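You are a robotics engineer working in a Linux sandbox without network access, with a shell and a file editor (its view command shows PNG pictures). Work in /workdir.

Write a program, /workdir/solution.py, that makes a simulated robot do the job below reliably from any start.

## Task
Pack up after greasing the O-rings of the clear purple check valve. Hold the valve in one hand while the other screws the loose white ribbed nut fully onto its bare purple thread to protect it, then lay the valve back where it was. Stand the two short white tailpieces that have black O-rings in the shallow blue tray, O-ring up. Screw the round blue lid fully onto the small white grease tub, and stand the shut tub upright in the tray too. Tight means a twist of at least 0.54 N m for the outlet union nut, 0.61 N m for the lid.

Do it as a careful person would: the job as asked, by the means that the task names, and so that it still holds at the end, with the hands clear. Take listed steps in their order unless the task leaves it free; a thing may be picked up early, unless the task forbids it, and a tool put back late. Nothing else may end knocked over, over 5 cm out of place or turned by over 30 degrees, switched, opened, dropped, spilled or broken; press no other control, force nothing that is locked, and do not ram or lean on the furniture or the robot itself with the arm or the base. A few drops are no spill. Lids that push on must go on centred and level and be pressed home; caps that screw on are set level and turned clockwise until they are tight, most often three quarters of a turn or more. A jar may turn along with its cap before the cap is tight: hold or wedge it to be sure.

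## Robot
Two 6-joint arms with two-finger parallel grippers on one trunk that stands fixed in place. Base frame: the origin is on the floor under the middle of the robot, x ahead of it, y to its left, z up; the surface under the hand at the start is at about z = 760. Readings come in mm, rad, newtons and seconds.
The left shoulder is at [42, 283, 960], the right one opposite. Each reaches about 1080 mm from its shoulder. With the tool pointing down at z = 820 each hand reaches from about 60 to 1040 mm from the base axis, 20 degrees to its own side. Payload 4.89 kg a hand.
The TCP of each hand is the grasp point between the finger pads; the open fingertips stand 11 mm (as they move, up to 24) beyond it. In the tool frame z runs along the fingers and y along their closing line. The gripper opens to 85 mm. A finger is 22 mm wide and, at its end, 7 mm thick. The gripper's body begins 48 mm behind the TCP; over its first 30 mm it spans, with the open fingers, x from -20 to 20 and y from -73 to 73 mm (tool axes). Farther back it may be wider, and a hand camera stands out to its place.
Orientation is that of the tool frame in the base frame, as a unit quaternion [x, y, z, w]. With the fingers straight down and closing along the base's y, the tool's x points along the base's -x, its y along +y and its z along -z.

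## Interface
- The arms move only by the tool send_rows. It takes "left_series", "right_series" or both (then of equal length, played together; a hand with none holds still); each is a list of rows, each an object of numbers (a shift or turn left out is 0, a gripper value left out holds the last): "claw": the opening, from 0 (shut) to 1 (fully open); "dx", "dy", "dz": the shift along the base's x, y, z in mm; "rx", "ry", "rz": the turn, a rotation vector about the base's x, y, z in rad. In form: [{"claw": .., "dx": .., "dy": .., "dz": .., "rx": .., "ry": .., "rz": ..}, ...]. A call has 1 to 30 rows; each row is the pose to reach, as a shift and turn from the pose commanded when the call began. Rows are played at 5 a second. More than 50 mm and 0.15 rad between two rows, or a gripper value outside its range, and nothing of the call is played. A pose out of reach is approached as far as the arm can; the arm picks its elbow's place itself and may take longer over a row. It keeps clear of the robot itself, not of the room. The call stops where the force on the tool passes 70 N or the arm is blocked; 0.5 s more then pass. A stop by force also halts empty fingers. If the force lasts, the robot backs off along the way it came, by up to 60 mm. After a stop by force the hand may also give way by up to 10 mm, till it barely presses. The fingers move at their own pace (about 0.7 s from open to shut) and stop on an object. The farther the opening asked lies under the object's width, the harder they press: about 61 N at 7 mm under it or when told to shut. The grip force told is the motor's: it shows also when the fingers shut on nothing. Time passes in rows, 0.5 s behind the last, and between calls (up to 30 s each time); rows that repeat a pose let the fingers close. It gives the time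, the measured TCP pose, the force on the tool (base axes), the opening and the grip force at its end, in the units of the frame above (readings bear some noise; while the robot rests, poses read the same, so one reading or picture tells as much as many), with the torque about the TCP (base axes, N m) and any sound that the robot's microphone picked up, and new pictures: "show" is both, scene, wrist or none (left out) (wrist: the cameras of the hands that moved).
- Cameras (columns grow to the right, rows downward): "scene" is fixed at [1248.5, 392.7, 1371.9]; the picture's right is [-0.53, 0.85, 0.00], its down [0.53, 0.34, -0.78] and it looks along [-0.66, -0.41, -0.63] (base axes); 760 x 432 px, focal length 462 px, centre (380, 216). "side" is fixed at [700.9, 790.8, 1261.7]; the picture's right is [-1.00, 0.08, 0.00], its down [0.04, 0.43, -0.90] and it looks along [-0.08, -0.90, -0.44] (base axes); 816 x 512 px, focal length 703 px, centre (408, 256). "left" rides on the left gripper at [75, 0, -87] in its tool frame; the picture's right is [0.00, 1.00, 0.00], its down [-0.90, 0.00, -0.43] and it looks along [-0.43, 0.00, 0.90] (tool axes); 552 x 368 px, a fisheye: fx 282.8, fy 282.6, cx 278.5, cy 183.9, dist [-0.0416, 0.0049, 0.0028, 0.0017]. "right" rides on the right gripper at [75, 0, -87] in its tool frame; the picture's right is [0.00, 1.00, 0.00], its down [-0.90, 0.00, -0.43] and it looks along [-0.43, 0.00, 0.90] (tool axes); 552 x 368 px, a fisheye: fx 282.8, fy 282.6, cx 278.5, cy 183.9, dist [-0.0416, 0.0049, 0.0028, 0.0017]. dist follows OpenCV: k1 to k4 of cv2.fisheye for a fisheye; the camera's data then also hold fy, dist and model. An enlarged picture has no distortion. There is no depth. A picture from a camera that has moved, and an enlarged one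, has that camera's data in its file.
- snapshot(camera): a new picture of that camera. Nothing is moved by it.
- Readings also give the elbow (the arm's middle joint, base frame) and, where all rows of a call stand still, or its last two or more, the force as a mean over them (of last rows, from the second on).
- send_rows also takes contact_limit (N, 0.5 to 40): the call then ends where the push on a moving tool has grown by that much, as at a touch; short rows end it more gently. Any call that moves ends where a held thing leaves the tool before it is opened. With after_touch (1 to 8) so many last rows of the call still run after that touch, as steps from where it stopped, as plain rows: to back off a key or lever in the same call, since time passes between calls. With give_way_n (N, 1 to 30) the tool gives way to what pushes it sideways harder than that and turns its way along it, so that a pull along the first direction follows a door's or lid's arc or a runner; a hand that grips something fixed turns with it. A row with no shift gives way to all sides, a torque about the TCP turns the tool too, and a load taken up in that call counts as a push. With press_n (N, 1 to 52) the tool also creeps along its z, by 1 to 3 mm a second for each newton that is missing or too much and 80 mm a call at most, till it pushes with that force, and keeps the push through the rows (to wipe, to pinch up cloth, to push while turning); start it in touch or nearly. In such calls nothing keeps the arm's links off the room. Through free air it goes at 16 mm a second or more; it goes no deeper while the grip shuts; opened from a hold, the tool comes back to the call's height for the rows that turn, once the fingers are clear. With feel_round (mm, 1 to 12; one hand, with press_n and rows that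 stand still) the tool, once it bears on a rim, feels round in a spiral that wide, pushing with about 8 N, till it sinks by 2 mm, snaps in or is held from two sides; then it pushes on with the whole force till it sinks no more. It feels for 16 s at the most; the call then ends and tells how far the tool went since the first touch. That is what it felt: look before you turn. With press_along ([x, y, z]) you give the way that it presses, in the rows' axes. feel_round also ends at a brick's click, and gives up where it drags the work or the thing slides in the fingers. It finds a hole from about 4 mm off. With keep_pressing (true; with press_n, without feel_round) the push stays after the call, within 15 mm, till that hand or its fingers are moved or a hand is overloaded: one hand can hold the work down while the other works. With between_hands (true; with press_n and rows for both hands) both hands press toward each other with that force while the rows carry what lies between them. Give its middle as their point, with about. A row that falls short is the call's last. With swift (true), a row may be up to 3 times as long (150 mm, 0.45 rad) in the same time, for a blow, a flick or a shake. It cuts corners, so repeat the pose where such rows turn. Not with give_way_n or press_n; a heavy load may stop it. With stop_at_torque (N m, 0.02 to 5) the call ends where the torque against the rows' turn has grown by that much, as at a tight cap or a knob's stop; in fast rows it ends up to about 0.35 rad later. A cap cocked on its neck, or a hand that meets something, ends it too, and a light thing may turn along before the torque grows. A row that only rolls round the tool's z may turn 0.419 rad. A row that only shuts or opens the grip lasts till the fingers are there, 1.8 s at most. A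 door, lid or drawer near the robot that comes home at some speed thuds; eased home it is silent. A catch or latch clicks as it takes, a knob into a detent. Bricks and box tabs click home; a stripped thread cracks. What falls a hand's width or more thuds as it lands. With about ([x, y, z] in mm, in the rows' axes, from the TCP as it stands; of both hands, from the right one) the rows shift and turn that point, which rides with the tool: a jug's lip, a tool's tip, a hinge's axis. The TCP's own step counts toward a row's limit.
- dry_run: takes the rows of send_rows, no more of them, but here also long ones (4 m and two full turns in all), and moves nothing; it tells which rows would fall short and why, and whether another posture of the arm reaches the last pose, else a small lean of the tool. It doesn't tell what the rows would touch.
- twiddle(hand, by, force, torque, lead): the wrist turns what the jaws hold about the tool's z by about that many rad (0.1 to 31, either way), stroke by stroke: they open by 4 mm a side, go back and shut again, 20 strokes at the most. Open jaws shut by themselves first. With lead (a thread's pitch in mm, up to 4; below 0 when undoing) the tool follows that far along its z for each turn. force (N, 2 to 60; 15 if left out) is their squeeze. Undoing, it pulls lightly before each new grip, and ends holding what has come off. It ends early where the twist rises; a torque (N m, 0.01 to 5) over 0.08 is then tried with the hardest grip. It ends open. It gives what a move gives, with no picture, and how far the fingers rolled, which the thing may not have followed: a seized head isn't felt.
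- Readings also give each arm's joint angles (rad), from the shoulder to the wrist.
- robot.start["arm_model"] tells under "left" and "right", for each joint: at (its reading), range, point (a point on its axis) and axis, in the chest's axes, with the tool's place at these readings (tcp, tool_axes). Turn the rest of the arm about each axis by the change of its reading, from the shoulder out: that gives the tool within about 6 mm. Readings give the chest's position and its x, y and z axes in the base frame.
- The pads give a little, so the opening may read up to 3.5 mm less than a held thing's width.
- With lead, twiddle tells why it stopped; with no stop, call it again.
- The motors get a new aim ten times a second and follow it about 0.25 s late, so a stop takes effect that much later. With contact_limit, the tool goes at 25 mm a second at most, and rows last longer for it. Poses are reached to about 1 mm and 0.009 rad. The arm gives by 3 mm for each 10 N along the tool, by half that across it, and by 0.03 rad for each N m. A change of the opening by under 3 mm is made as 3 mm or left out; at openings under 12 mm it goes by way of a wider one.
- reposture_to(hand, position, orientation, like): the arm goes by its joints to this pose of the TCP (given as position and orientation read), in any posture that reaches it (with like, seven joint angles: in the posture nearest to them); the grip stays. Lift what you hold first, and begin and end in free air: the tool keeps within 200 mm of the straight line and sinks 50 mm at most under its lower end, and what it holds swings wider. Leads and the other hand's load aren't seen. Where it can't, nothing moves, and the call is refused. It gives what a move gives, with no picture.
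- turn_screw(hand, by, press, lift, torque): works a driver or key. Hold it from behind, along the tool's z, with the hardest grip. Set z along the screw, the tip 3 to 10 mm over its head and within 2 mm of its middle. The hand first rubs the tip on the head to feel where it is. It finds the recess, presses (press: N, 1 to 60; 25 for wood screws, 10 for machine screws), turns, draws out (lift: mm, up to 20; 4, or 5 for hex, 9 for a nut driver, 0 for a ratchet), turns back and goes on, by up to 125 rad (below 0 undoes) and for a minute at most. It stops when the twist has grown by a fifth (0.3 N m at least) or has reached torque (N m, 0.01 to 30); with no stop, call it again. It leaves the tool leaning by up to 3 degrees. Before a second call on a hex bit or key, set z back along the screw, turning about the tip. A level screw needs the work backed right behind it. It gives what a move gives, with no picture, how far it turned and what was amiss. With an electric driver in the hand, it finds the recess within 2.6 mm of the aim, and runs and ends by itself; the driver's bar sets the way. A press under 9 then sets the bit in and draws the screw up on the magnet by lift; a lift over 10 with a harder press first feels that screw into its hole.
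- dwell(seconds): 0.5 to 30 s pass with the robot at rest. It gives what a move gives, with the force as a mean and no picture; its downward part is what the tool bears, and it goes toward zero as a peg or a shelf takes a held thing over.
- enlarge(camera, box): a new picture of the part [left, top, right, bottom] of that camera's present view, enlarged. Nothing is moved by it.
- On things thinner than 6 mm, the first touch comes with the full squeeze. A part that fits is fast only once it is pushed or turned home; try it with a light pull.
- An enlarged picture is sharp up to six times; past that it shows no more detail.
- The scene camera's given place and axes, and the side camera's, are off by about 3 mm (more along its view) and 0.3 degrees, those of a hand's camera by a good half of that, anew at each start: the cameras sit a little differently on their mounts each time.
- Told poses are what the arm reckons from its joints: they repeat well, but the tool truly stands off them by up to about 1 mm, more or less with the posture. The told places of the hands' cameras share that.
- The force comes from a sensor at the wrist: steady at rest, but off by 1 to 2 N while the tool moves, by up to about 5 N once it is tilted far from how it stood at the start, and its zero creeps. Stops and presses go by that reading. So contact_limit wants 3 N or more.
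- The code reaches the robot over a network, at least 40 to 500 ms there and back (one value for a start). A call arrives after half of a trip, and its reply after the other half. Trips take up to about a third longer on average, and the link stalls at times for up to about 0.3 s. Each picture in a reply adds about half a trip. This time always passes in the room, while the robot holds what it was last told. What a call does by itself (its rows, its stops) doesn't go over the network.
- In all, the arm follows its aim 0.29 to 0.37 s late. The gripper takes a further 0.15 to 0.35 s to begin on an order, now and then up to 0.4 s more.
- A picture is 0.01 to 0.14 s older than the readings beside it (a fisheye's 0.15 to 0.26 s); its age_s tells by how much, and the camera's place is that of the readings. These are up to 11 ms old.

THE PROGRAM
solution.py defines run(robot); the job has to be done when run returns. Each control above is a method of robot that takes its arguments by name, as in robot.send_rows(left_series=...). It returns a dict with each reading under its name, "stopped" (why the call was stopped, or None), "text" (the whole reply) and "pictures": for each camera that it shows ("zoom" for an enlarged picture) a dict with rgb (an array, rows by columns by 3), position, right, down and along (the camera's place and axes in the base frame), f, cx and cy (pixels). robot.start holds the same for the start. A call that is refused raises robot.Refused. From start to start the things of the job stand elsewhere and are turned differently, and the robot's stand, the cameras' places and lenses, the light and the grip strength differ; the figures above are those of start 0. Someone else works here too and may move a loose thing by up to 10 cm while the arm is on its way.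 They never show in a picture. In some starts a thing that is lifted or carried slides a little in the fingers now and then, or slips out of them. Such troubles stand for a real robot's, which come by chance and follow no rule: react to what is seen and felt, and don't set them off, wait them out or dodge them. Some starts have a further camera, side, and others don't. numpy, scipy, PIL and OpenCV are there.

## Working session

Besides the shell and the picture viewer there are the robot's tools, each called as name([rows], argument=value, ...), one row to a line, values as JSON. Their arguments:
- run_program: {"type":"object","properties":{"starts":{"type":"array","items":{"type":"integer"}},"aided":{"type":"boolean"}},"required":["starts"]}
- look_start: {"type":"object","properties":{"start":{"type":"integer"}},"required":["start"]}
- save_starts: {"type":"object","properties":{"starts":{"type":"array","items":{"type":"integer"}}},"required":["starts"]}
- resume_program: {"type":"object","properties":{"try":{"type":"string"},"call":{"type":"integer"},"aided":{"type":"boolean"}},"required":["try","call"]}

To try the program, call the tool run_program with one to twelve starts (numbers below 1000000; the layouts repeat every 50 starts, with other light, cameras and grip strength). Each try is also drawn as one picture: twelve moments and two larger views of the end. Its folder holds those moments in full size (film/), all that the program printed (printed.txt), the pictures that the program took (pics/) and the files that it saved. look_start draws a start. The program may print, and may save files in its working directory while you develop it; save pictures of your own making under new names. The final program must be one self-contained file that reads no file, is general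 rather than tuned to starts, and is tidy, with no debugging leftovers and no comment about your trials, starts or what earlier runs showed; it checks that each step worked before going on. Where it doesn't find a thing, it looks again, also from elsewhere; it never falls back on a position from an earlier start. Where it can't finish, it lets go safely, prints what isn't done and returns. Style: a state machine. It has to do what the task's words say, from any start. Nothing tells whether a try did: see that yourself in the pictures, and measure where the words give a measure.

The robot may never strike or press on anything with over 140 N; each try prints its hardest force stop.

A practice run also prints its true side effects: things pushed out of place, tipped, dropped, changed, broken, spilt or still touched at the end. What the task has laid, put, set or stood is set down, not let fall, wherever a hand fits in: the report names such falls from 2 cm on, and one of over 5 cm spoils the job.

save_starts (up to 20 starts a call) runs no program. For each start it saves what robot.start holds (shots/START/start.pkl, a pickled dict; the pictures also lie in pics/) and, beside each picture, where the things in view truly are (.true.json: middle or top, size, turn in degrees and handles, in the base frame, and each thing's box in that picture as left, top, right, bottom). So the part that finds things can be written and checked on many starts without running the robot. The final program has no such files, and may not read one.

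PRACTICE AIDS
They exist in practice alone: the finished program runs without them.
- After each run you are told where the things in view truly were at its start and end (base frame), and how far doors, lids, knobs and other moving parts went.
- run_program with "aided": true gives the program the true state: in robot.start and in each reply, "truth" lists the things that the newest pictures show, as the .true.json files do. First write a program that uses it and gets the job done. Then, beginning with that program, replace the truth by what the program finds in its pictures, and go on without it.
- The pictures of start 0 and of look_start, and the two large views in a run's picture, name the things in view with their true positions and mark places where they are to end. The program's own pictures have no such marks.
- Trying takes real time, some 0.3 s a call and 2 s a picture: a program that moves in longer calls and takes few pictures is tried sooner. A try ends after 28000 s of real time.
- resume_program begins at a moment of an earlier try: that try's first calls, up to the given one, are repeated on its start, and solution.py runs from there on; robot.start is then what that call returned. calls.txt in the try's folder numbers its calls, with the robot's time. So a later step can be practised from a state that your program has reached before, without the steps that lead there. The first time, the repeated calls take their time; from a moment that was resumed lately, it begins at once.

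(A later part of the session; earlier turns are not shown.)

```bash
cd /workdir && ls && wc -l src/* && ls runs | tail -30
```

```text
dev
pics
runs
shots
solution.py
src
src_009
src_011
src_014
src_017
src_020
start0
view
   98 src/a_head.py
  155 src/b_vision.py
  193 src/c_fit.py
  278 src/d_arm.py
  217 src/e_room.py
  301 src/f_bench.py
  198 src/g_rescue.py
  515 src/h_job.py
 1955 total
019_start3026
019_start3027
019_start3028
019_start3029
019_start3030
019_start3031
019_start3032
019_start3033
020_start1755
020_start1808
020_start3029
020_start530
020_start561
020_start785
020_start872
020_start935
021_start126
021_start255
021_start3034
021_start3035
021_start3036
021_start3037
021_start3038
021_start306
021_start428
021_start872
024_start3035
025_start872
026_start3035
027_start3035
```

```bash
cd /workdir && cat src/h_job.py
```

```text
# ---------------------------------------------------------------- screwing

class Joint:
    """A cap in one hand, and the neck that it goes on."""

    def __init__(self, bench, hand, cap, body, thread, turned=0.0):
        self.bench, self.hand, self.cap, self.body, self.thread = bench, hand, cap, body, thread
        self.holder = bench.other(hand)
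        self.idle_torque = hand.twist_felt
        self.turned = turned

    @property
    def neck(self):
        pose = self.holder.held if self.holder.load is self.body else self.body.pose
        return pose.shifted(self.thread.end * pose.z)

    @property
    def depth(self):
        return float((self.neck.at - self.hand.held.at) @ self.neck.z)

    def stand_over(self, roll, settle):
        """Bring the hand's camera straight above the neck."""
        hand = self.hand
        pose = hand.with_roll(Pose(self.neck.at + 70 * Z, aim(0.0)), roll)
        pose = pose.shifted(-pose.axes[:, 0] * hand.mount.at[0])
        self.bench.travel(hand, raised(pose, self.bench.safe_height(hand, pose)), settle=settle)

    def sight(self, roll):
        """Measure the neck from above."""
        hand, holder = self.hand, self.holder
        for _ in range(3):
            neck = self.neck
            self.stand_over(roll, 3)
            holder.check_load()
            if holder.load is self.body:
                found = measure_held(hand.look(neck.at, 55), self.thread.neck, holder.held, holder.pose.axes)
                if found.support < 0.7:
                    raise Mishap(f"the {self.body.name}'s bare thread does not show in the {holder.name} hand")
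                holder.grip = holder.pose.inverse() * found.pose
            else:
                self.bench.locate(hand, self.body)
            if apart(neck.at, self.neck.at) < 9:
                return self.neck.at
        raise Mishap(f"the {self.body.name} does not stay put")

    def find_neck(self):
        """Two looks from opposite sides cancel the camera's error, and tell it."""
        first = self.sight(np.pi - ROLL_LIMIT)
        self.stand_over(np.pi / 2 - ROLL_LIMIT, 0)
        second = self.sight(-ROLL_LIMIT)
        error = (second - first) / 2 * [1, 1, 0]
        if np.linalg.norm(error) < 4:
            self.hand.camera_error = self.hand.camera_error + error @ self.hand.pose.axes
            if self.holder.load is self.body:
                self.holder.grip = self.holder.grip.shifted(-error @ self.holder.pose.axes)
            else:
                self.body.pose = self.body.pose.shifted(-error)

    def coaxial(self, depth):
        """The tool's pose that has the cap level on the neck's axis, that far down it."""
        neck, held = self.neck, self.hand.held
        return Pose(neck.at - depth * neck.z, swing(held.z, neck.z) @ held.axes) * self.hand.grip.inverse()

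    @property
    def on_thread(self):
        return self.thread.start / 2 < self.depth < self.thread.start + 5

    def set_cap(self):
        """Lower the cap over the neck till it rests on the thread."""
        hand, thread = self.hand, self.thread
        for _ in range(4):
            self.find_neck()
            hand.check_grip()
            if np.min(hand.grip.inverse().place(hand.tips)[:, 2]) < -thread.room:
                raise Mishap(f"the {self.cap.name} has slid too deep between the fingers")
            hand.move(self.coaxial(-30.0), settle=0)
            hand.align(self.coaxial(-8.0), 0.4)
            self.idle_torque = hand.torque()
            hand.feel(self.coaxial(thread.start + 9), 1.5, limit=4.0)
            if not self.on_thread:
                hand.check_grip(thread.cap)
                if abs(self.depth) < thread.start / 2:
                    hand.send([{}] * 3, press_n=10.0, feel_round=4.0)
            if self.on_thread:
                self.cap.fitted = True
                return
            hand.move(hand.pose.shifted(35 * Z))
        raise Mishap(f"the {self.cap.name} does not go onto the {self.body.name}")

    def catch_cap(self):
        """If the cap has slipped out onto the neck, take it again; tells whether it sits on the thread."""
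        hand, cap = self.hand, self.cap
        if cap.pose or cap.fitted or not self.body.pose or apart(cap.lost_at, self.neck.at) > 60:
            return False
        hand.move(hand.pose.shifted(15 * Z), opening=FULL_OPENING, settle=0)
        self.stand_over(hand.roll, 2)
        found = measure_on_neck(hand.look(self.neck.at, 65), self.thread.cap, self.neck)
        if found.support > 0.6:
            self.come_to_cap(found.pose)
            cap.fitted = self.on_thread and apart(hand.held.at, self.neck.at) < 4
        return cap.fitted

    def take_cap(self):
        """Measure the cap on the neck, and shut the open fingers on its middle."""
        hand, cap = self.hand, self.cap
        for _ in range(2):
            cap.pose = hand.find_between(cap, self.thread.cap, cap.pose)
            if angle(cap.pose.z, self.neck.z) < 0.05:
                cap.pose = standing(cap.pose.at, self.neck.z)
            hand.align(pinch_pose(cap.part, cap.pose, swing(hand.pose.z, -cap.pose.z) @ hand.pose.axes), 0.7)
            if hand.grasp(cap, cap.part.width):
                return
            hand.fingers(cap.part.width + 16)
        raise Mishap(f"the {cap.name} was lost while turning it")

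    def come_to_cap(self, seen=None):
        """Take hold of a cap that is on the neck already."""
        hand, cap, neck = self.hand, self.cap, self.neck
        cap.pose = seen or neck.shifted(-(self.thread.seat - 3) * neck.z)
        above = pinch_pose(cap.part, cap.pose, aim(0.0)).shifted((cap.part.height + 8) * Z)
        above = hand.with_roll(above, -2.0)
        hand.move(hand.reachable(Pose(np.r_[hand.pose.at[:2], above.at[2] + 20], hand.pose.axes)),
                  above.shifted(20 * Z), above, opening=cap.part.width + 20, settle=2)
        self.idle_torque = hand.twist_felt
        self.take_cap()

    def regrip(self):
        """Open, turn back, and take the cap again."""
        self.holder.check_load()
        self.hand.let_go(16.0)
        self.hand.roll_to(-ROLL_LIMIT)
        self.holder.check_load()
        self.take_cap()

    def turn(self, by, step, **options):
        """Turn the cap on, as far as one call and the wrist allow; tells whether it was stopped."""
        hand = self.hand
        if hand.roll > ROLL_LIMIT - 0.1 or np.hypot(*hand.reading("ft_force")[:2]) > 14:
            self.regrip()
        begun = hand.roll
        stopped = hand.twist(min(by, ROLL_LIMIT - begun, 30 * step - 1e-3), step, hand.held, **options)
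        self.turned += hand.roll - begun
        return stopped

    def run_down(self):
        """Turn the cap down till it meets something, slowly as it nears its seat."""
        limit = max(self.turned, self.thread.run) + 14
        for _ in range(50):
            left = self.thread.run - self.turned
            by, step = (left, 0.14) if left > 0.5 else (1.0, 0.033)
            if self.turn(by, step, press_n=6.0, stop_at_torque=0.25):
                return
            if self.turned > limit:
                break
        raise Mishap(f"the {self.cap.name} turns without getting tight")

    def tighten(self):
        """Add twist in small steps till it is well over what is asked; returns the twist reached."""
        torques = [0.0]
        while len(torques) < 30 and (len(torques) < 7 or max(torques) > 0.2):
            missing = self.thread.tight + TORQUE_MARGIN - torques[-1]
            if missing < 0:
                return torques[-1]
            self.turn(np.clip(0.07 * missing, 0.025, 0.05), 0.03)
            torques.append((self.hand.twist_felt + self.hand.torque()) / 2 - self.idle_torque)
        return np.mean(torques[-5:])

    def screw_home(self):
        for _ in range(6):
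            self.run_down()
            torque = self.tighten()
            if torque > self.thread.tight + 0.05:
                print(f"the {self.cap.name} is tight at {torque:.2f} N m")
                return
        raise Mishap(f"the {self.cap.name} does not get tight")

    def unscrew(self):
        """Turn a cap that has jammed back off the thread."""
        hand = self.hand
        hand.link.call("twiddle", hand=hand.name, by=-min(31.0, self.turned + 2.0), force=40.0, lead=-3.0)
        hand.fingers(0.0)
        self.turned = 0.0

    def leave_cap(self):
        """Open the fingers and lift them off the cap."""
        self.hand.let_go(16.0)
        self.hand.move(self.hand.pose.shifted(60 * Z), settle=0)

    def hand_over(self):
        """The holder lets go of the tub and draws back; the other hand keeps it by its lid."""
        hand, holder = self.hand, self.holder
        hand.check_grip(self.thread.cap)
        holder.let_go(20.0)
        hand.hold(self.body, hand.held.shifted(-LID_SEAT * hand.held.z))
        holder.move(holder.pose.shifted(-STAND_OFF * holder.pose.z), settle=0)
        self.bench.park(holder)

    def part(self):
        """Take the hands apart without dropping anything."""
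        hand, holder, cap = self.hand, self.holder, self.cap
        if holder.load is self.bench.tub:
            if not hand.load:
                hand.move(hand.pose.shifted(40 * Z), opening=FULL_OPENING)
                self.come_to_cap()
            self.hand_over()
        elif not (hand.load and cap.fitted):
            hand.move(hand.reachable(hand.pose.shifted(40 * Z)), settle=0)
        elif cap is self.bench.lid and hand.pose.at[2] > TABLE + 90:
            hand.hold(self.body, hand.held.shifted(-LID_SEAT * hand.held.z))
        elif cap is self.bench.lid or hand.feel(hand.pose.shifted(35 * Z), 2.0, limit=8.0):
            self.leave_cap()
        else:
            cap.fitted = False


# ---------------------------------------------------------------- the job

STATE_LIMIT = 120
MISHAP_LIMIT = 12
SURVEY_LIMIT = 4


class Job:
    """The state machine: each state is a method that returns the next state."""

    def __init__(self, robot):
        self.bench = Bench(robot)
        self.rescue = Rescue(self.bench)
        self.joint = None
        self.nut_tight = self.valve_back = self.lid_tight = False
        self.nut_turned = 0.0

    def run(self):
        state, mishaps = self.survey, 0
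        for _ in range(STATE_LIMIT):
            try:
                state = state()
            except Mishap as mishap:
                print(f"{state.__name__}: {mishap}")
                mishaps += 1
                state = self.recover if mishaps <= MISHAP_LIMIT else self.give_up
            if state is None:
                return
        self.give_up()

    def undone(self):
        bench = self.bench
        steps = {"screw the nut tight": self.nut_tight,
                 "lay the valve back": self.valve_back,
                 "stand both tailpieces in the tray": all(map(bench.stowed, bench.tailpieces)),
                 "screw the lid tight": self.lid_tight,
                 "stand the tub in the tray": self.lid_tight and bench.stowed(bench.tub)}
        return [step for step, done in steps.items() if not done]

    # ---- finding out what is to do

    def survey(self):
        bench, valve = self.bench, self.bench.valve
        self.nut_tight = self.nut_tight and bench.nut.fitted
        valve.kind = "capped valve" if bench.nut.fitted else "valve"
        bench.tub.kind = "tub" if bench.lid.fitted else "open tub"
        for attempt in range(SURVEY_LIMIT):
            self.rescue.survey(bench.tour(attempt))
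            self.lid_tight = self.lid_tight and bench.lid.fitted
            if self.valve_back and valve.pose:
                self.valve_back = apart(valve.pose.at, valve.home.at) < 40
            missing = [thing for thing in bench.things if not thing.pose and not (thing is valve and self.valve_back)]
            if not missing:
                return self.choose
        print("not found: " + ", ".join(thing.name for thing in missing))
        return self.give_up

    def choose(self):
        bench = self.bench
        if bench.carrying():
            return self.lay_valve if bench.carrying().load is bench.valve else self.put_down
        if any(thing.upset for thing in bench.things):
            return self.stand_up
        if not self.valve_back:
            return self.take_valve
        if not all(map(bench.stowed, bench.tailpieces)):
            return self.stow
        if not bench.lid.fitted:
            return self.take_lid
        if not self.lid_tight:
            return self.take_tub
        return self.inspect if bench.stowed(bench.tub) else self.stow

    # ---- the valve and its nut

    def take_valve(self):
        bench, (left, right) = self.bench, self.bench.hands
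        if not bench.nut.fitted and bench.plan_grasp(right, bench.nut, 0.0)[0] > 25:
            bench.bring_near(right, bench.nut)
        hand = left if bench.plan_grasp(left, bench.valve, 0.0)[1] else right
        bench.take(hand, bench.valve)
        if self.nut_tight or hand is right:
            return self.lay_valve
        hold = bench.holding_pose(left, right, np.array([590.0, -10.0, TABLE]))
        left.move(raised(left.pose, TABLE + 170), hold)
        self.joint = Joint(bench, right, bench.nut, bench.valve, NUT_THREAD, self.nut_turned * bench.nut.fitted)
        return self.retake_nut if bench.nut.fitted else self.take_nut

    def take_nut(self):
        bench, right = self.bench, self.joint.hand
        bench.take(right, bench.nut)
        neck = self.joint.neck.at
        beside = neck + 70 * Z + min(190.0, apart(neck, right.pose.at)) * heading(bearing(right.pose.at - neck))
        right.move(raised(right.pose, TABLE + 125), right.reachable(Pose(beside, right.pose.axes)), settle=0)
        self.joint.set_cap()
        return self.screw_nut

    def retake_nut(self):
        self.joint.come_to_cap()
        return self.screw_nut

    def screw_nut(self):
        bench, joint = self.bench, self.joint
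        joint.screw_home()
        joint.hand.check_grip()
        if joint.turned < NUT_THREAD.run - 4 and joint.depth < NUT_THREAD.seat - 3:
            joint.unscrew()
            raise Mishap("the nut jammed before it was home")
        self.nut_tight, bench.valve.kind = True, "capped valve"
        slid = joint.depth - NUT_THREAD.seat
        joint.holder.hold(bench.valve, joint.holder.held.shifted(-slid * joint.neck.z))
        joint.leave_cap()
        bench.park(joint.hand)
        self.joint = None
        return self.lay_valve

    def lay_valve(self):
        bench, hand, home = self.bench, self.bench.carrying(), self.bench.valve.home
        for thing in bench.things:
            if thing is not bench.tray and any(apart(thing.pose.at, post) < post[2] + thing.part.radius
                                               for post in valve_posts(home)):
                bench.park(hand)
                bench.bring_near(bench.other(hand), thing)
        target = Pose(home.at, aim(bearing(home.z)))
        target = target.shifted(-target.axes @ hand.grip.at)
        hand.move(hand.reachable(raised(hand.pose, TABLE + 170)), raised(target, TABLE + 170))
        bench.set_down(hand, target)
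        bench.locate(hand, bench.valve)
        bench.park(hand)
        laid = bench.valve.pose
        self.valve_back = self.nut_tight and apart(laid.at, home.at) < 32 and angle(laid.z, home.z) < 0.35
        return self.choose

    # ---- the tray

    def carrier(self, thing):
        """The hand that reaches both the thing and the tray best."""
        points = np.array([thing.pose.at, self.bench.tray.pose.at])
        return min(self.bench.hands, key=lambda hand: max(np.linalg.norm(points[:, :2] - hand.base[:2], axis=1)))

    def slot(self, hand, thing):
        """The thing's place in the tray, chosen so that what follows has room too."""
        bench = self.bench
        others = [other for other in (*bench.tailpieces, bench.tub) if other is not thing]
        jobs = [(thing.part, hand)] + [(other.part, self.carrier(other)) for other in others if not bench.stowed(other)]
        posts = [post for other in others if bench.stowed(other) for post in other.posts()]
        return plan_slots(bench.tray.pose, jobs, posts)[0]

    def stow(self):
        bench = self.bench
        thing = next(thing for thing in (*bench.tailpieces, bench.tub) if not bench.stowed(thing))
        hand = self.carrier(thing)
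        bench.park(bench.other(hand))
        foot, posts = self.slot(hand, thing), bench.obstacles(hand, [thing])

        def cost(tilt):
            puts = pinch_poses(hand, thing.part, standing(foot), tilt)
            put_cost = best_pose(hand, puts, thing.part.width + 11, posts)[0]
            return bench.plan_grasp(hand, thing, tilt)[0] + put_cost + 4 * tilt

        bench.take(hand, thing, min(TILTS, key=cost))
        for _ in range(3):
            bench.travel(hand, raised(bench.plan_put(hand, foot).shifted(55 * Z), TABLE + 150), settle=2)
            planned, foot = foot, bench.locate_tray(hand).place(foot)
            if apart(planned, foot) < 15:
                hand.move(bench.plan_put(hand, foot).shifted(55 * Z), settle=2)
                hand.check_grip()
                bench.set_down(hand, bench.plan_put(hand, foot))
                bench.locate(hand, thing)
                return self.choose
        raise Mishap("the tray does not stay put")

    # ---- the tub and its lid

    def take_lid(self):
        bench = self.bench
        tub, lid = bench.tub.pose.at, bench.lid.pose.at
        hand = min(bench.hands, key=lambda hand: max(apart(hand.base, tub) + 75, apart(hand.base, lid)))
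        bench.take(hand, bench.lid)
        self.joint = Joint(bench, hand, bench.lid, bench.tub, LID_THREAD)
        self.joint.set_cap()
        return self.start_lid

    def start_lid(self):
        """Run the lid down on the table, till the tub turns along with it."""
        bench, joint, hand = self.bench, self.joint, self.joint.hand
        bench.tub.kind = "tub"
        if np.linalg.norm(pinch_pose(bench.lid.part, hand.held, hand.pose.axes).at - hand.pose.at) > 3.5:
            joint.regrip()
        for _ in range(2):
            joint.turn(2.8, 0.14, press_n=20.0, stop_at_torque=0.4)
        hand.hold(bench.tub, hand.held.shifted(-LID_SEAT * hand.held.z))
        self.joint = None
        return self.hold_tub

    def take_tub(self):
        bench = self.bench
        bench.take(bench.nearest_hand(bench.tub.pose.at), bench.tub)
        return self.hold_tub

    def hold_tub(self):
        """Lift the tub by its lid, and take its body with the other hand."""
        bench, tub = self.bench, self.bench.tub
        hand = bench.carrying()
        holder = bench.other(hand)
        waist = bench.holding_pose(holder, hand, np.array([640.0, 0.0, TABLE]))
        foot = waist.at - TUB_WAIST * Z
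        bench.travel(hand, hand.with_roll(Pose(foot + hand.grip.at[2] * Z, aim(0.0)), -2.0))
        holder.move(waist.shifted(-STAND_OFF * waist.z), waist.shifted(-65 * waist.z), opening=FULL_OPENING)
        hand.check_grip()
        hand.align(Pose(foot, swing(hand.held.z, Z) @ hand.held.axes) * hand.grip.inverse(), 1.0)
        tub.pose, lid_pose = hand.held, hand.held.shifted(LID_SEAT * hand.held.z)
        if holder.feel(waist) or not holder.grasp(tub, 2 * tub.part.radius):
            if holder.opening < 30:
                bench.lid.fitted, tub.pose = False, None
                hand.hold(bench.lid, lid_pose)
            holder.fingers(FULL_OPENING)
            holder.move(waist.shifted(-STAND_OFF * waist.z))
            raise Mishap("the tub could not be held")
        hand.hold(bench.lid, lid_pose)
        self.joint = Joint(bench, hand, bench.lid, tub, LID_THREAD, LID_THREAD.run)
        return self.screw_lid

    def screw_lid(self):
        self.joint.screw_home()
        self.lid_tight = True
        self.joint.hand_over()
        self.joint = None
        return self.put_down

    # ---- ends

    def put_down(self):
        """Stand the load on the table; a cap that comes back from its neck may have turned over."""
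        bench, hand = self.bench, self.bench.carrying()
        thing = hand.load
        bench.put_aside(hand)
        if thing in (bench.nut, bench.lid):
            self.rescue.examine(thing, thing.pose.at)
        return self.choose

    def stand_up(self):
        self.rescue.quarter_turn(next(thing for thing in self.bench.things if thing.upset))
        return self.choose

    def inspect(self):
        """See that all three still stand in the tray."""
        bench = self.bench
        hand = bench.nearest_hand(bench.tray.pose.at)
        bench.park(bench.other(hand))
        bench.look_down(hand, bench.tray.middle, 150.0)
        bench.locate_tray(hand)
        for thing in (*bench.tailpieces, bench.tub):
            bench.locate(hand, thing)
        for hand in bench.hands:
            bench.park(hand)
        return self.choose if self.undone() else self.finish

    def finish(self):
        print("done: the valve is capped and back; the tailpieces and the shut tub stand in the tray")
        return None

    def recover(self):
        """Free the hands, whatever they were doing; a new survey then tells how things stand."""
        bench, joint = self.bench, self.joint
        for hand in bench.hands:
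            hand.check_load()
        if joint:
            if joint.catch_cap():
                return self.screw_nut if joint.cap is bench.nut else self.start_lid
            if joint.cap is bench.nut:
                self.nut_turned = joint.turned
            joint.part()
            self.joint = None
            if joint.hand.load is bench.lid and bench.tub.pose:
                return self.put_down
        for hand in bench.hands:
            if hand.pose.at[2] < TABLE + 150:
                hand.play(hand.line(hand.pose, hand.reachable(hand.pose.shifted(40 * Z)), 20.0))
        return self.survey

    def give_up(self):
        """Lower what is held onto the table, draw the hands back and tell what is left to do."""
        bench, joint = self.bench, self.joint
        for hand in (joint.hand, joint.holder) if joint else bench.hands:
            try:
                if hand.load and hand.load.fitted and bench.other(hand).load:
                    joint.leave_cap()
                if hand.load:
                    bench.abandon(hand)
                bench.park(hand)
            except Mishap as mishap:
                print(f"give_up: {mishap}")
        print("not done: " + ("; ".join(self.undone()) or "the last check"))
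        return None


def run(robot):
    Job(robot).run()
```

```bash
cd /workdir && cat src/a_head.py src/c_fit.py
```

```text
"""Pack up after greasing a check valve's O-rings.

The left hand holds the valve upright while the right screws the loose nut on, and lays it
back. The two tailpieces go into the tray. One hand screws the lid onto the tub and tightens
it while the other holds the tub; then the tub is stood in the tray. The steps are the states
of the class Job, at the end of this file.

Lengths are in mm, angles in rad, forces in N and torques in N m, all in the base frame.
"""
from collections import namedtuple

import cv2
import numpy as np
from scipy.spatial.transform import Rotation

X, Y, Z = np.eye(3)
TABLE = 760.0
TABLE_CORNER = 250.0                        # the top lies where x - |y| is more than this
BENCH = (200.0, 1200.0, -500.0, 500.0)      # x and y limits of the area that is searched
VALVES = ("valve", "capped valve")          # the valve with its thread bare, and with the nut on


# ---------------------------------------------------------------- geometry

def unit(v):
    return v / np.linalg.norm(v, axis=-1, keepdims=True)


def rot(vector):
    return Rotation.from_rotvec(vector).as_matrix()


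def rotvec(matrix):
    return Rotation.from_matrix(matrix).as_rotvec()


def angle(a, b):
    return np.arctan2(np.linalg.norm(np.cross(a, b)), a @ b)


def swing(a, b):
    """The shortest rotation that takes direction a to direction b."""
    normal = np.cross(a, b)
    if np.linalg.norm(normal) < 1e-9:
        normal = np.cross(a, X if abs(a[0]) < 0.9 else Y)
    return rot(unit(normal) * angle(a, b))


def heading(yaw):
    return np.array([np.cos(yaw), np.sin(yaw), 0.0])


def bearing(v):
    return np.arctan2(v[1], v[0])


def level(point, height=0.0):
    """The point moved to that height above the table."""
    return np.array([point[0], point[1], TABLE + height])


def apart(a, b):
    return np.hypot(a[0] - b[0], a[1] - b[1])


def aim(yaw, tilt=0.0, camera_ahead=False):
    """Tool axes whose fingers lean by tilt from straight down toward the heading yaw."""
    axes = rot(Z * yaw) @ rot(-Y * tilt) @ np.diag([-1.0, 1.0, -1.0])
    return axes @ np.diag([-1.0, -1.0, 1.0]) if camera_ahead else axes


class Pose(namedtuple("Pose", "at axes")):
    """A place and its axes (as columns). A round part's origin is the middle of its foot."""

    @property
    def z(self):
        return self.axes[:, 2]

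    def __mul__(self, other):
        return Pose(self.at + self.axes @ other.at, self.axes @ other.axes)

    def inverse(self):
        return Pose(-self.axes.T @ self.at, self.axes.T)

    def place(self, points):
        return self.at + np.asarray(points) @ self.axes.T

    def shifted(self, shift):
        return Pose(self.at + shift, self.axes)

    def turned(self, turn, about):
        return Pose(about + turn @ (self.at - about), turn @ self.axes)


def standing(at, axis=Z):
    return Pose(np.asarray(at, float), swing(Z, axis))


# ---------------------------------------------------------------- outlines

# An edge of a round part. "face" is a circle on an end face, "rim" the part of an end's border
# that stands out against the background, "flank" the two sides of a cylinder, "arc" the near side
# of a circle round it. `more` is the way the end or arc faces (+1 or -1), or where the flank ends.
# `sign` tells whether the layer rises (+1) or falls (-1) outward across the edge, or may do either (0).
Edge = namedtuple("Edge", "shape height more radius layer sign")

VALVE_BODY = [Edge("flank", -32.0, 32.0, 29.4, "light", 1), Edge("flank", 37.0, 42.0, 21.0, "light", 1),
              Edge("flank", -42.0, -37.0, 21.0, "light", 1), Edge("arc", -47.3, -1, 29.6, "light", 1),
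              Edge("flank", -72.0, -51.0, 30.3, "light", 0)]
TAILPIECE_TOP = [Edge("face", 32.0, 1, 14.3, "light", 1), Edge("face", 32.0, 1, 19.15, "light", -1),
                 Edge("face", 32.0, 1, 22.15, "light", 1)]
LID_TOP = [Edge("rim", 14.5, 1, 27.0, "blue", -1), Edge("flank", 2.0, 13.0, 27.0, "blue", -1)]
SHUT_TUB = [Edge("rim", 46.0, 1, 27.0, "blue", -1), Edge("flank", 33.0, 44.0, 27.0, "blue", -1),
            Edge("rim", 27.5, -1, 27.5, "blue", -1), Edge("rim", 3.0, -1, 32.3, "light", 0)]
OUTLINES = {
    "nut": [Edge("face", 28.5, 1, 22.0, "light", 1)],
    "held nut": [Edge("face", 28.5, 1, 22.05, "light", 0), Edge("rim", 0.0, -1, 30.3, "light", 0),
                 Edge("rim", 28.15, 1, 29.3, "light", -1)],
    "tailpiece": TAILPIECE_TOP,
    "open tub": [Edge("face", 43.0, 1, 21.8, "light", 1), Edge("rim", 43.0, 1, 24.3, "light", -1)],
    "lid": LID_TOP + [Edge("rim", 0.0, -1, 27.0, "blue", -1)],
    "lid top": LID_TOP,
    "tub": SHUT_TUB,
    "tub foot": SHUT_TUB[3:],
    "valve": VALVE_BODY + [Edge("flank", 46.0, 60.0, 26.1, "light", 1), Edge("rim", 62.0, 1, 25.3, "light", 1)],
    "capped valve": VALVE_BODY + [Edge("arc", 47.3, 1, 29.6, "light", 1), Edge("flank", 51.0, 72.0, 30.3, "light", 0)],
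    "valve end": [Edge("rim", 60.5, 1, 26.35, "blue", -1), Edge("face", 63.0, 1, 16.05, "light", -1),
                  Edge("face", 35.9, 1, 15.7, "light", 1), Edge("face", -15.0, 1, 18.1, "light", -1)],
    "whole nut": [Edge("face", 28.5, 1, 22.05, "light", 1), Edge("face", 0.0, -1, 27.15, "light", 1),
                  Edge("rim", 28.15, 1, 29.3, "light", 0), Edge("rim", 0.0, -1, 29.6, "light", 0),
                  Edge("flank", 3.0, 26.0, 30.2, "light", 0)],
    "whole tailpiece": [*TAILPIECE_TOP, Edge("face", 0.0, -1, 16.7, "light", 1), Edge("rim", 32.0, 1, 24.7, "light", 0),
                        Edge("rim", 0.0, -1, 21.0, "light", 0), Edge("flank", 2.0, 18.0, 21.0, "light", 0)],
    "whole lid": LID_TOP + [Edge("rim", 0.0, -1, 27.0, "blue", -1), Edge("face", 0.0, -1, 25.0, "light", 1)],
    "whole tub": SHUT_TUB[:2] + [Edge("rim", 3.0, -1, 32.0, "light", 0)],
    "tray": [Edge("tray", 20.0, 1, (85.0, 60.0), "blue", -1), Edge("tray", 0.0, -1, (85.0, 60.0), "blue", -1)],
}

Fit = namedtuple("Fit", "pose support hits")


def edge_points(edge, eye):
    """Points, tangents and outward normals of what shows of an edge, in the part's axes."""
    if edge.shape == "flank":
        half = np.arccos(min(1.0, edge.radius / np.hypot(eye[0], eye[1])))
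        heights = np.arange(edge.height, edge.more + 0.1, 2.5)
        normals = np.repeat([heading(bearing(eye) + half), heading(bearing(eye) - half)], len(heights), axis=0)
        return normals * edge.radius + np.tile(heights, 2)[:, None] * Z, np.tile(Z, (len(normals), 1)), normals
    if edge.shape == "tray":
        normals = np.repeat([X, Y, -X, -Y], 15, axis=0)
        points = (normals + np.cross(Z, normals) * np.tile(np.linspace(-0.8, 0.8, 15), 4)[:, None]) * [*edge.radius, 0]
    else:
        normals = np.array([heading(a) for a in np.arange(60) * np.pi / 30])
        points = normals * edge.radius
    points = points + edge.height * Z
    if edge.shape == "arc":
        near = normals[:, :2] @ unit(eye[:2]) > 0.6
        return points[near], np.cross(Z, normals)[near], np.tile(edge.more * Z, (near.sum(), 1))
    face_shows = (eye[2] - edge.height) * edge.more > 0
    wall_shows = np.sum(normals * (eye - points), axis=1) > 0
    shows = np.full(len(points), face_shows) if edge.shape == "face" else wall_shows != face_shows
    return points[shows], np.cross(Z, normals)[shows], normals[shows]


def find_edges(view, outline, pose, reach):
    """Outline points, their normals in the picture, and how far (mm) along these the edge lies."""
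    eye = pose.inverse().place(view.eye)
    step = min(0.25, reach / 8)
    steps = np.arange(-reach - 3 * step, reach + 3.01 * step, step)
    rows = [(np.zeros((0, 3)), np.zeros((0, 2)), np.zeros(0))]
    for edge in OUTLINES[outline]:
        points, tangents, normals = edge_points(edge, eye)
        if not len(points):
            continue
        world = pose.place(points)
        pixels = view.project(world)
        along, outward = (view.project(pose.place(points + 0.05 * way)) - pixels for way in (tangents, normals))
        across = unit(along @ [[0.0, 1.0], [-1.0, 0.0]] + 1e-12)
        across *= np.sign(np.sum(across * outward, axis=1))[:, None]
        scale = view.pixels_per_mm(world)
        profile = view.sample(edge.layer, pixels[:, None] + steps[:, None] * (across * scale[:, None])[:, None])
        slope = cv2.GaussianBlur(np.gradient(profile, step, axis=1), (0, 1), 0.2 / step)
        inside = ~np.isnan(slope[:, len(steps) // 2])
        slope = np.nan_to_num(np.abs(slope) if edge.sign == 0 else slope * edge.sign)
        middle = slope[:, 1:-1]
        peaks = np.where((middle >= slope[:, :-2]) & (middle > slope[:, 2:]), np.maximum(middle, 0), 0)
        best = np.argmax(np.sqrt(peaks) * np.exp(-0.5 * (steps[1:-1] / reach) ** 2), axis=1)
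        before, top, after = (slope[np.arange(len(best)), best + k] for k in range(3))
        offset = steps[best + 1] + step * np.clip(0.5 * (after - before) / (2 * top - before - after + 1e-9), -1, 1)
        offset[peaks[np.arange(len(best)), best] < 0.035] = np.nan
        rows.append((world[inside], across[inside] / scale[inside, None], offset[inside]))
    return [np.concatenate(column) for column in zip(*rows)]


def edge_slopes(view, outline, pose, reach, frame):
    """How far the edges lie from the outline, and how that changes as the part moves along and about the frame."""
    world, across, offset = find_edges(view, outline, pose, reach)
    moves = np.array([*(np.broadcast_to(axis, world.shape) for axis in frame.T),
                      *(np.cross(axis, world - pose.at) for axis in frame.T)])
    slopes = np.sum((view.project(world + 1e-3 * moves) - view.project(world)) * across, axis=2).T / 1e-3
    return np.c_[offset, slopes][~np.isnan(offset)]


def fit(views, outline, guess, play, frame=np.eye(3), reach=5.0, close=0.6):
    """Move the part from the guess till its outline lies on the edges in the views.

    play: how far it is likely to be off, along and about the axes of frame. The support is
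    the share of the outline that has an edge closer than `close`; hits is how many points that is.
    """
    play = np.asarray(play, float)
    pose, change = guess, np.zeros(6)
    for width in np.geomspace(reach, 1.5 * close, 6):
        rows = np.vstack([edge_slopes(view, outline, pose, width, frame) for view in views])
        if len(rows) < 15:
            return Fit(guess, 0.0, 0)
        offset, slopes, step = rows[:, 0], rows[:, 1:] * play, np.zeros(6)
        for _ in range(6):
            weight = 20.0 / len(rows) / (0.15 * width) ** 2 / (1 + ((offset - slopes @ step) / (0.4 * width)) ** 2) ** 2
            step = np.linalg.solve(slopes.T @ (slopes * weight[:, None]) + np.eye(6),
                                   slopes.T @ (weight * offset) - change / np.maximum(play, 1e-9))
        change = change + step * play
        pose = Pose(guess.at + frame @ change[:3], rot(frame @ change[3:]) @ guess.axes)
    offset = np.concatenate([find_edges(view, outline, pose, 2.5 * close)[2] for view in views])
    hits = int(np.sum(np.abs(np.nan_to_num(offset, nan=9.0)) < close))
    return Fit(pose, hits / max(len(offset), 30), hits)


def best_fit(fits, enough=1.0):
    """The fit with the most support, or the first one that has enough."""
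    best = None
    for found in fits:
        if best is None or found.support > best.support:
            best = found
        if best.support > enough:
            break
    return best


def purple_share(view, valve, start, end):
    """How much of the valve's near side is purple between two places along its axis."""
    eye = valve.inverse().place(view.eye)
    points = [[27.0 * heading(bearing(eye) + a) + s * Z for a in np.linspace(-0.8, 0.8, 9)]
              for s in np.arange(start, end + 1, 2)]
    return float(np.mean(np.nan_to_num(view.sample("purple", view.project(valve.place(points)))) > 0.06))


def fit_valve(view, kind, guess):
    """Fit the lying valve; the support is cut where its ends have the wrong colours."""
    found = fit([view], kind, guess, [8, 8, 4, 0, 0, 0.15], close=1.0)
    wrong = purple_share(view, found.pose, -66, -60)
    if kind == "capped valve":
        wrong += purple_share(view, found.pose, 60, 66)
    else:
        wrong += 1 - purple_share(view, found.pose, 32, 58)
    return found._replace(support=found.support * np.clip(1.5 - 3.5 * wrong, 0, 1))


def measure(view, kind, guess):
    """Fit a thing that rests on the table, or in the tray, near the guess."""
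    if kind == "tray":
        return fit([view], kind, guess, [10, 10, 1, 0, 0, 0.1], reach=14.0, close=1.2)
    if kind in VALVES:
        ways = (guess.z, -guess.z) if kind == "valve" else (guess.z,)
        return best_fit(fit_valve(view, kind, standing(guess.at - back * way + side * np.cross(Z, way), way))
                        for way in ways for back in range(-28, 33, 6) for side in (0, -6, 6))
    shifts = [np.zeros(3)] + [reach * heading(a) for reach in (4.0, 9.0) for a in np.arange(0, 6.2, 4.2 / reach)]
    return best_fit((fit([view], kind, guess.shifted(shift), [6, 6, 2, 0, 0, 0], reach=4.0) for shift in shifts), 0.9)


def measure_on_neck(view, outline, neck):
    """Fit a cap that has fallen onto the neck, on its middle or not."""
    fits = [fit([view], outline, neck.shifted([x, y, -3.0]), [4, 4, 6, 0.1, 0.1, 0], reach=4.0)
            for x in range(-20, 21, 5) for y in range(-20, 21, 5)]
    return best_fit([Fit(neck, 0.0, 0)] + [found for found in fits if abs(found.pose.at[2] - neck.at[2]) < 14])


def measure_held(view, outline, guess, tool_axes):
    """Fit a thing between the fingers, which may have slid and tipped along their pads."""
    draws = np.random.default_rng(0).normal(size=(300, 4)) * [5.0, 2.0, 6.0, 0.07]
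    best, best_merit = Fit(guess, 0.0, 0), 0.0
    for k, draw in enumerate(draws):
        *slide, tip = draw * min(k / 20, 1.15)
        start = guess.turned(rot(tool_axes[:, 1] * tip), guess.at).shifted(tool_axes @ slide)
        found = fit([view], outline, start, [3, 2, 3, 0.008, 0.06, 0.008], tool_axes, 3.0)
        merit = found.support - 0.3 * angle(found.pose.z, guess.z) - 0.01 * np.linalg.norm(found.pose.at - guess.at)
        if merit > best_merit:
            best, best_merit = found, merit
        if best_merit > (0.87 if k < 60 else 0.72):
            break
    return best
```

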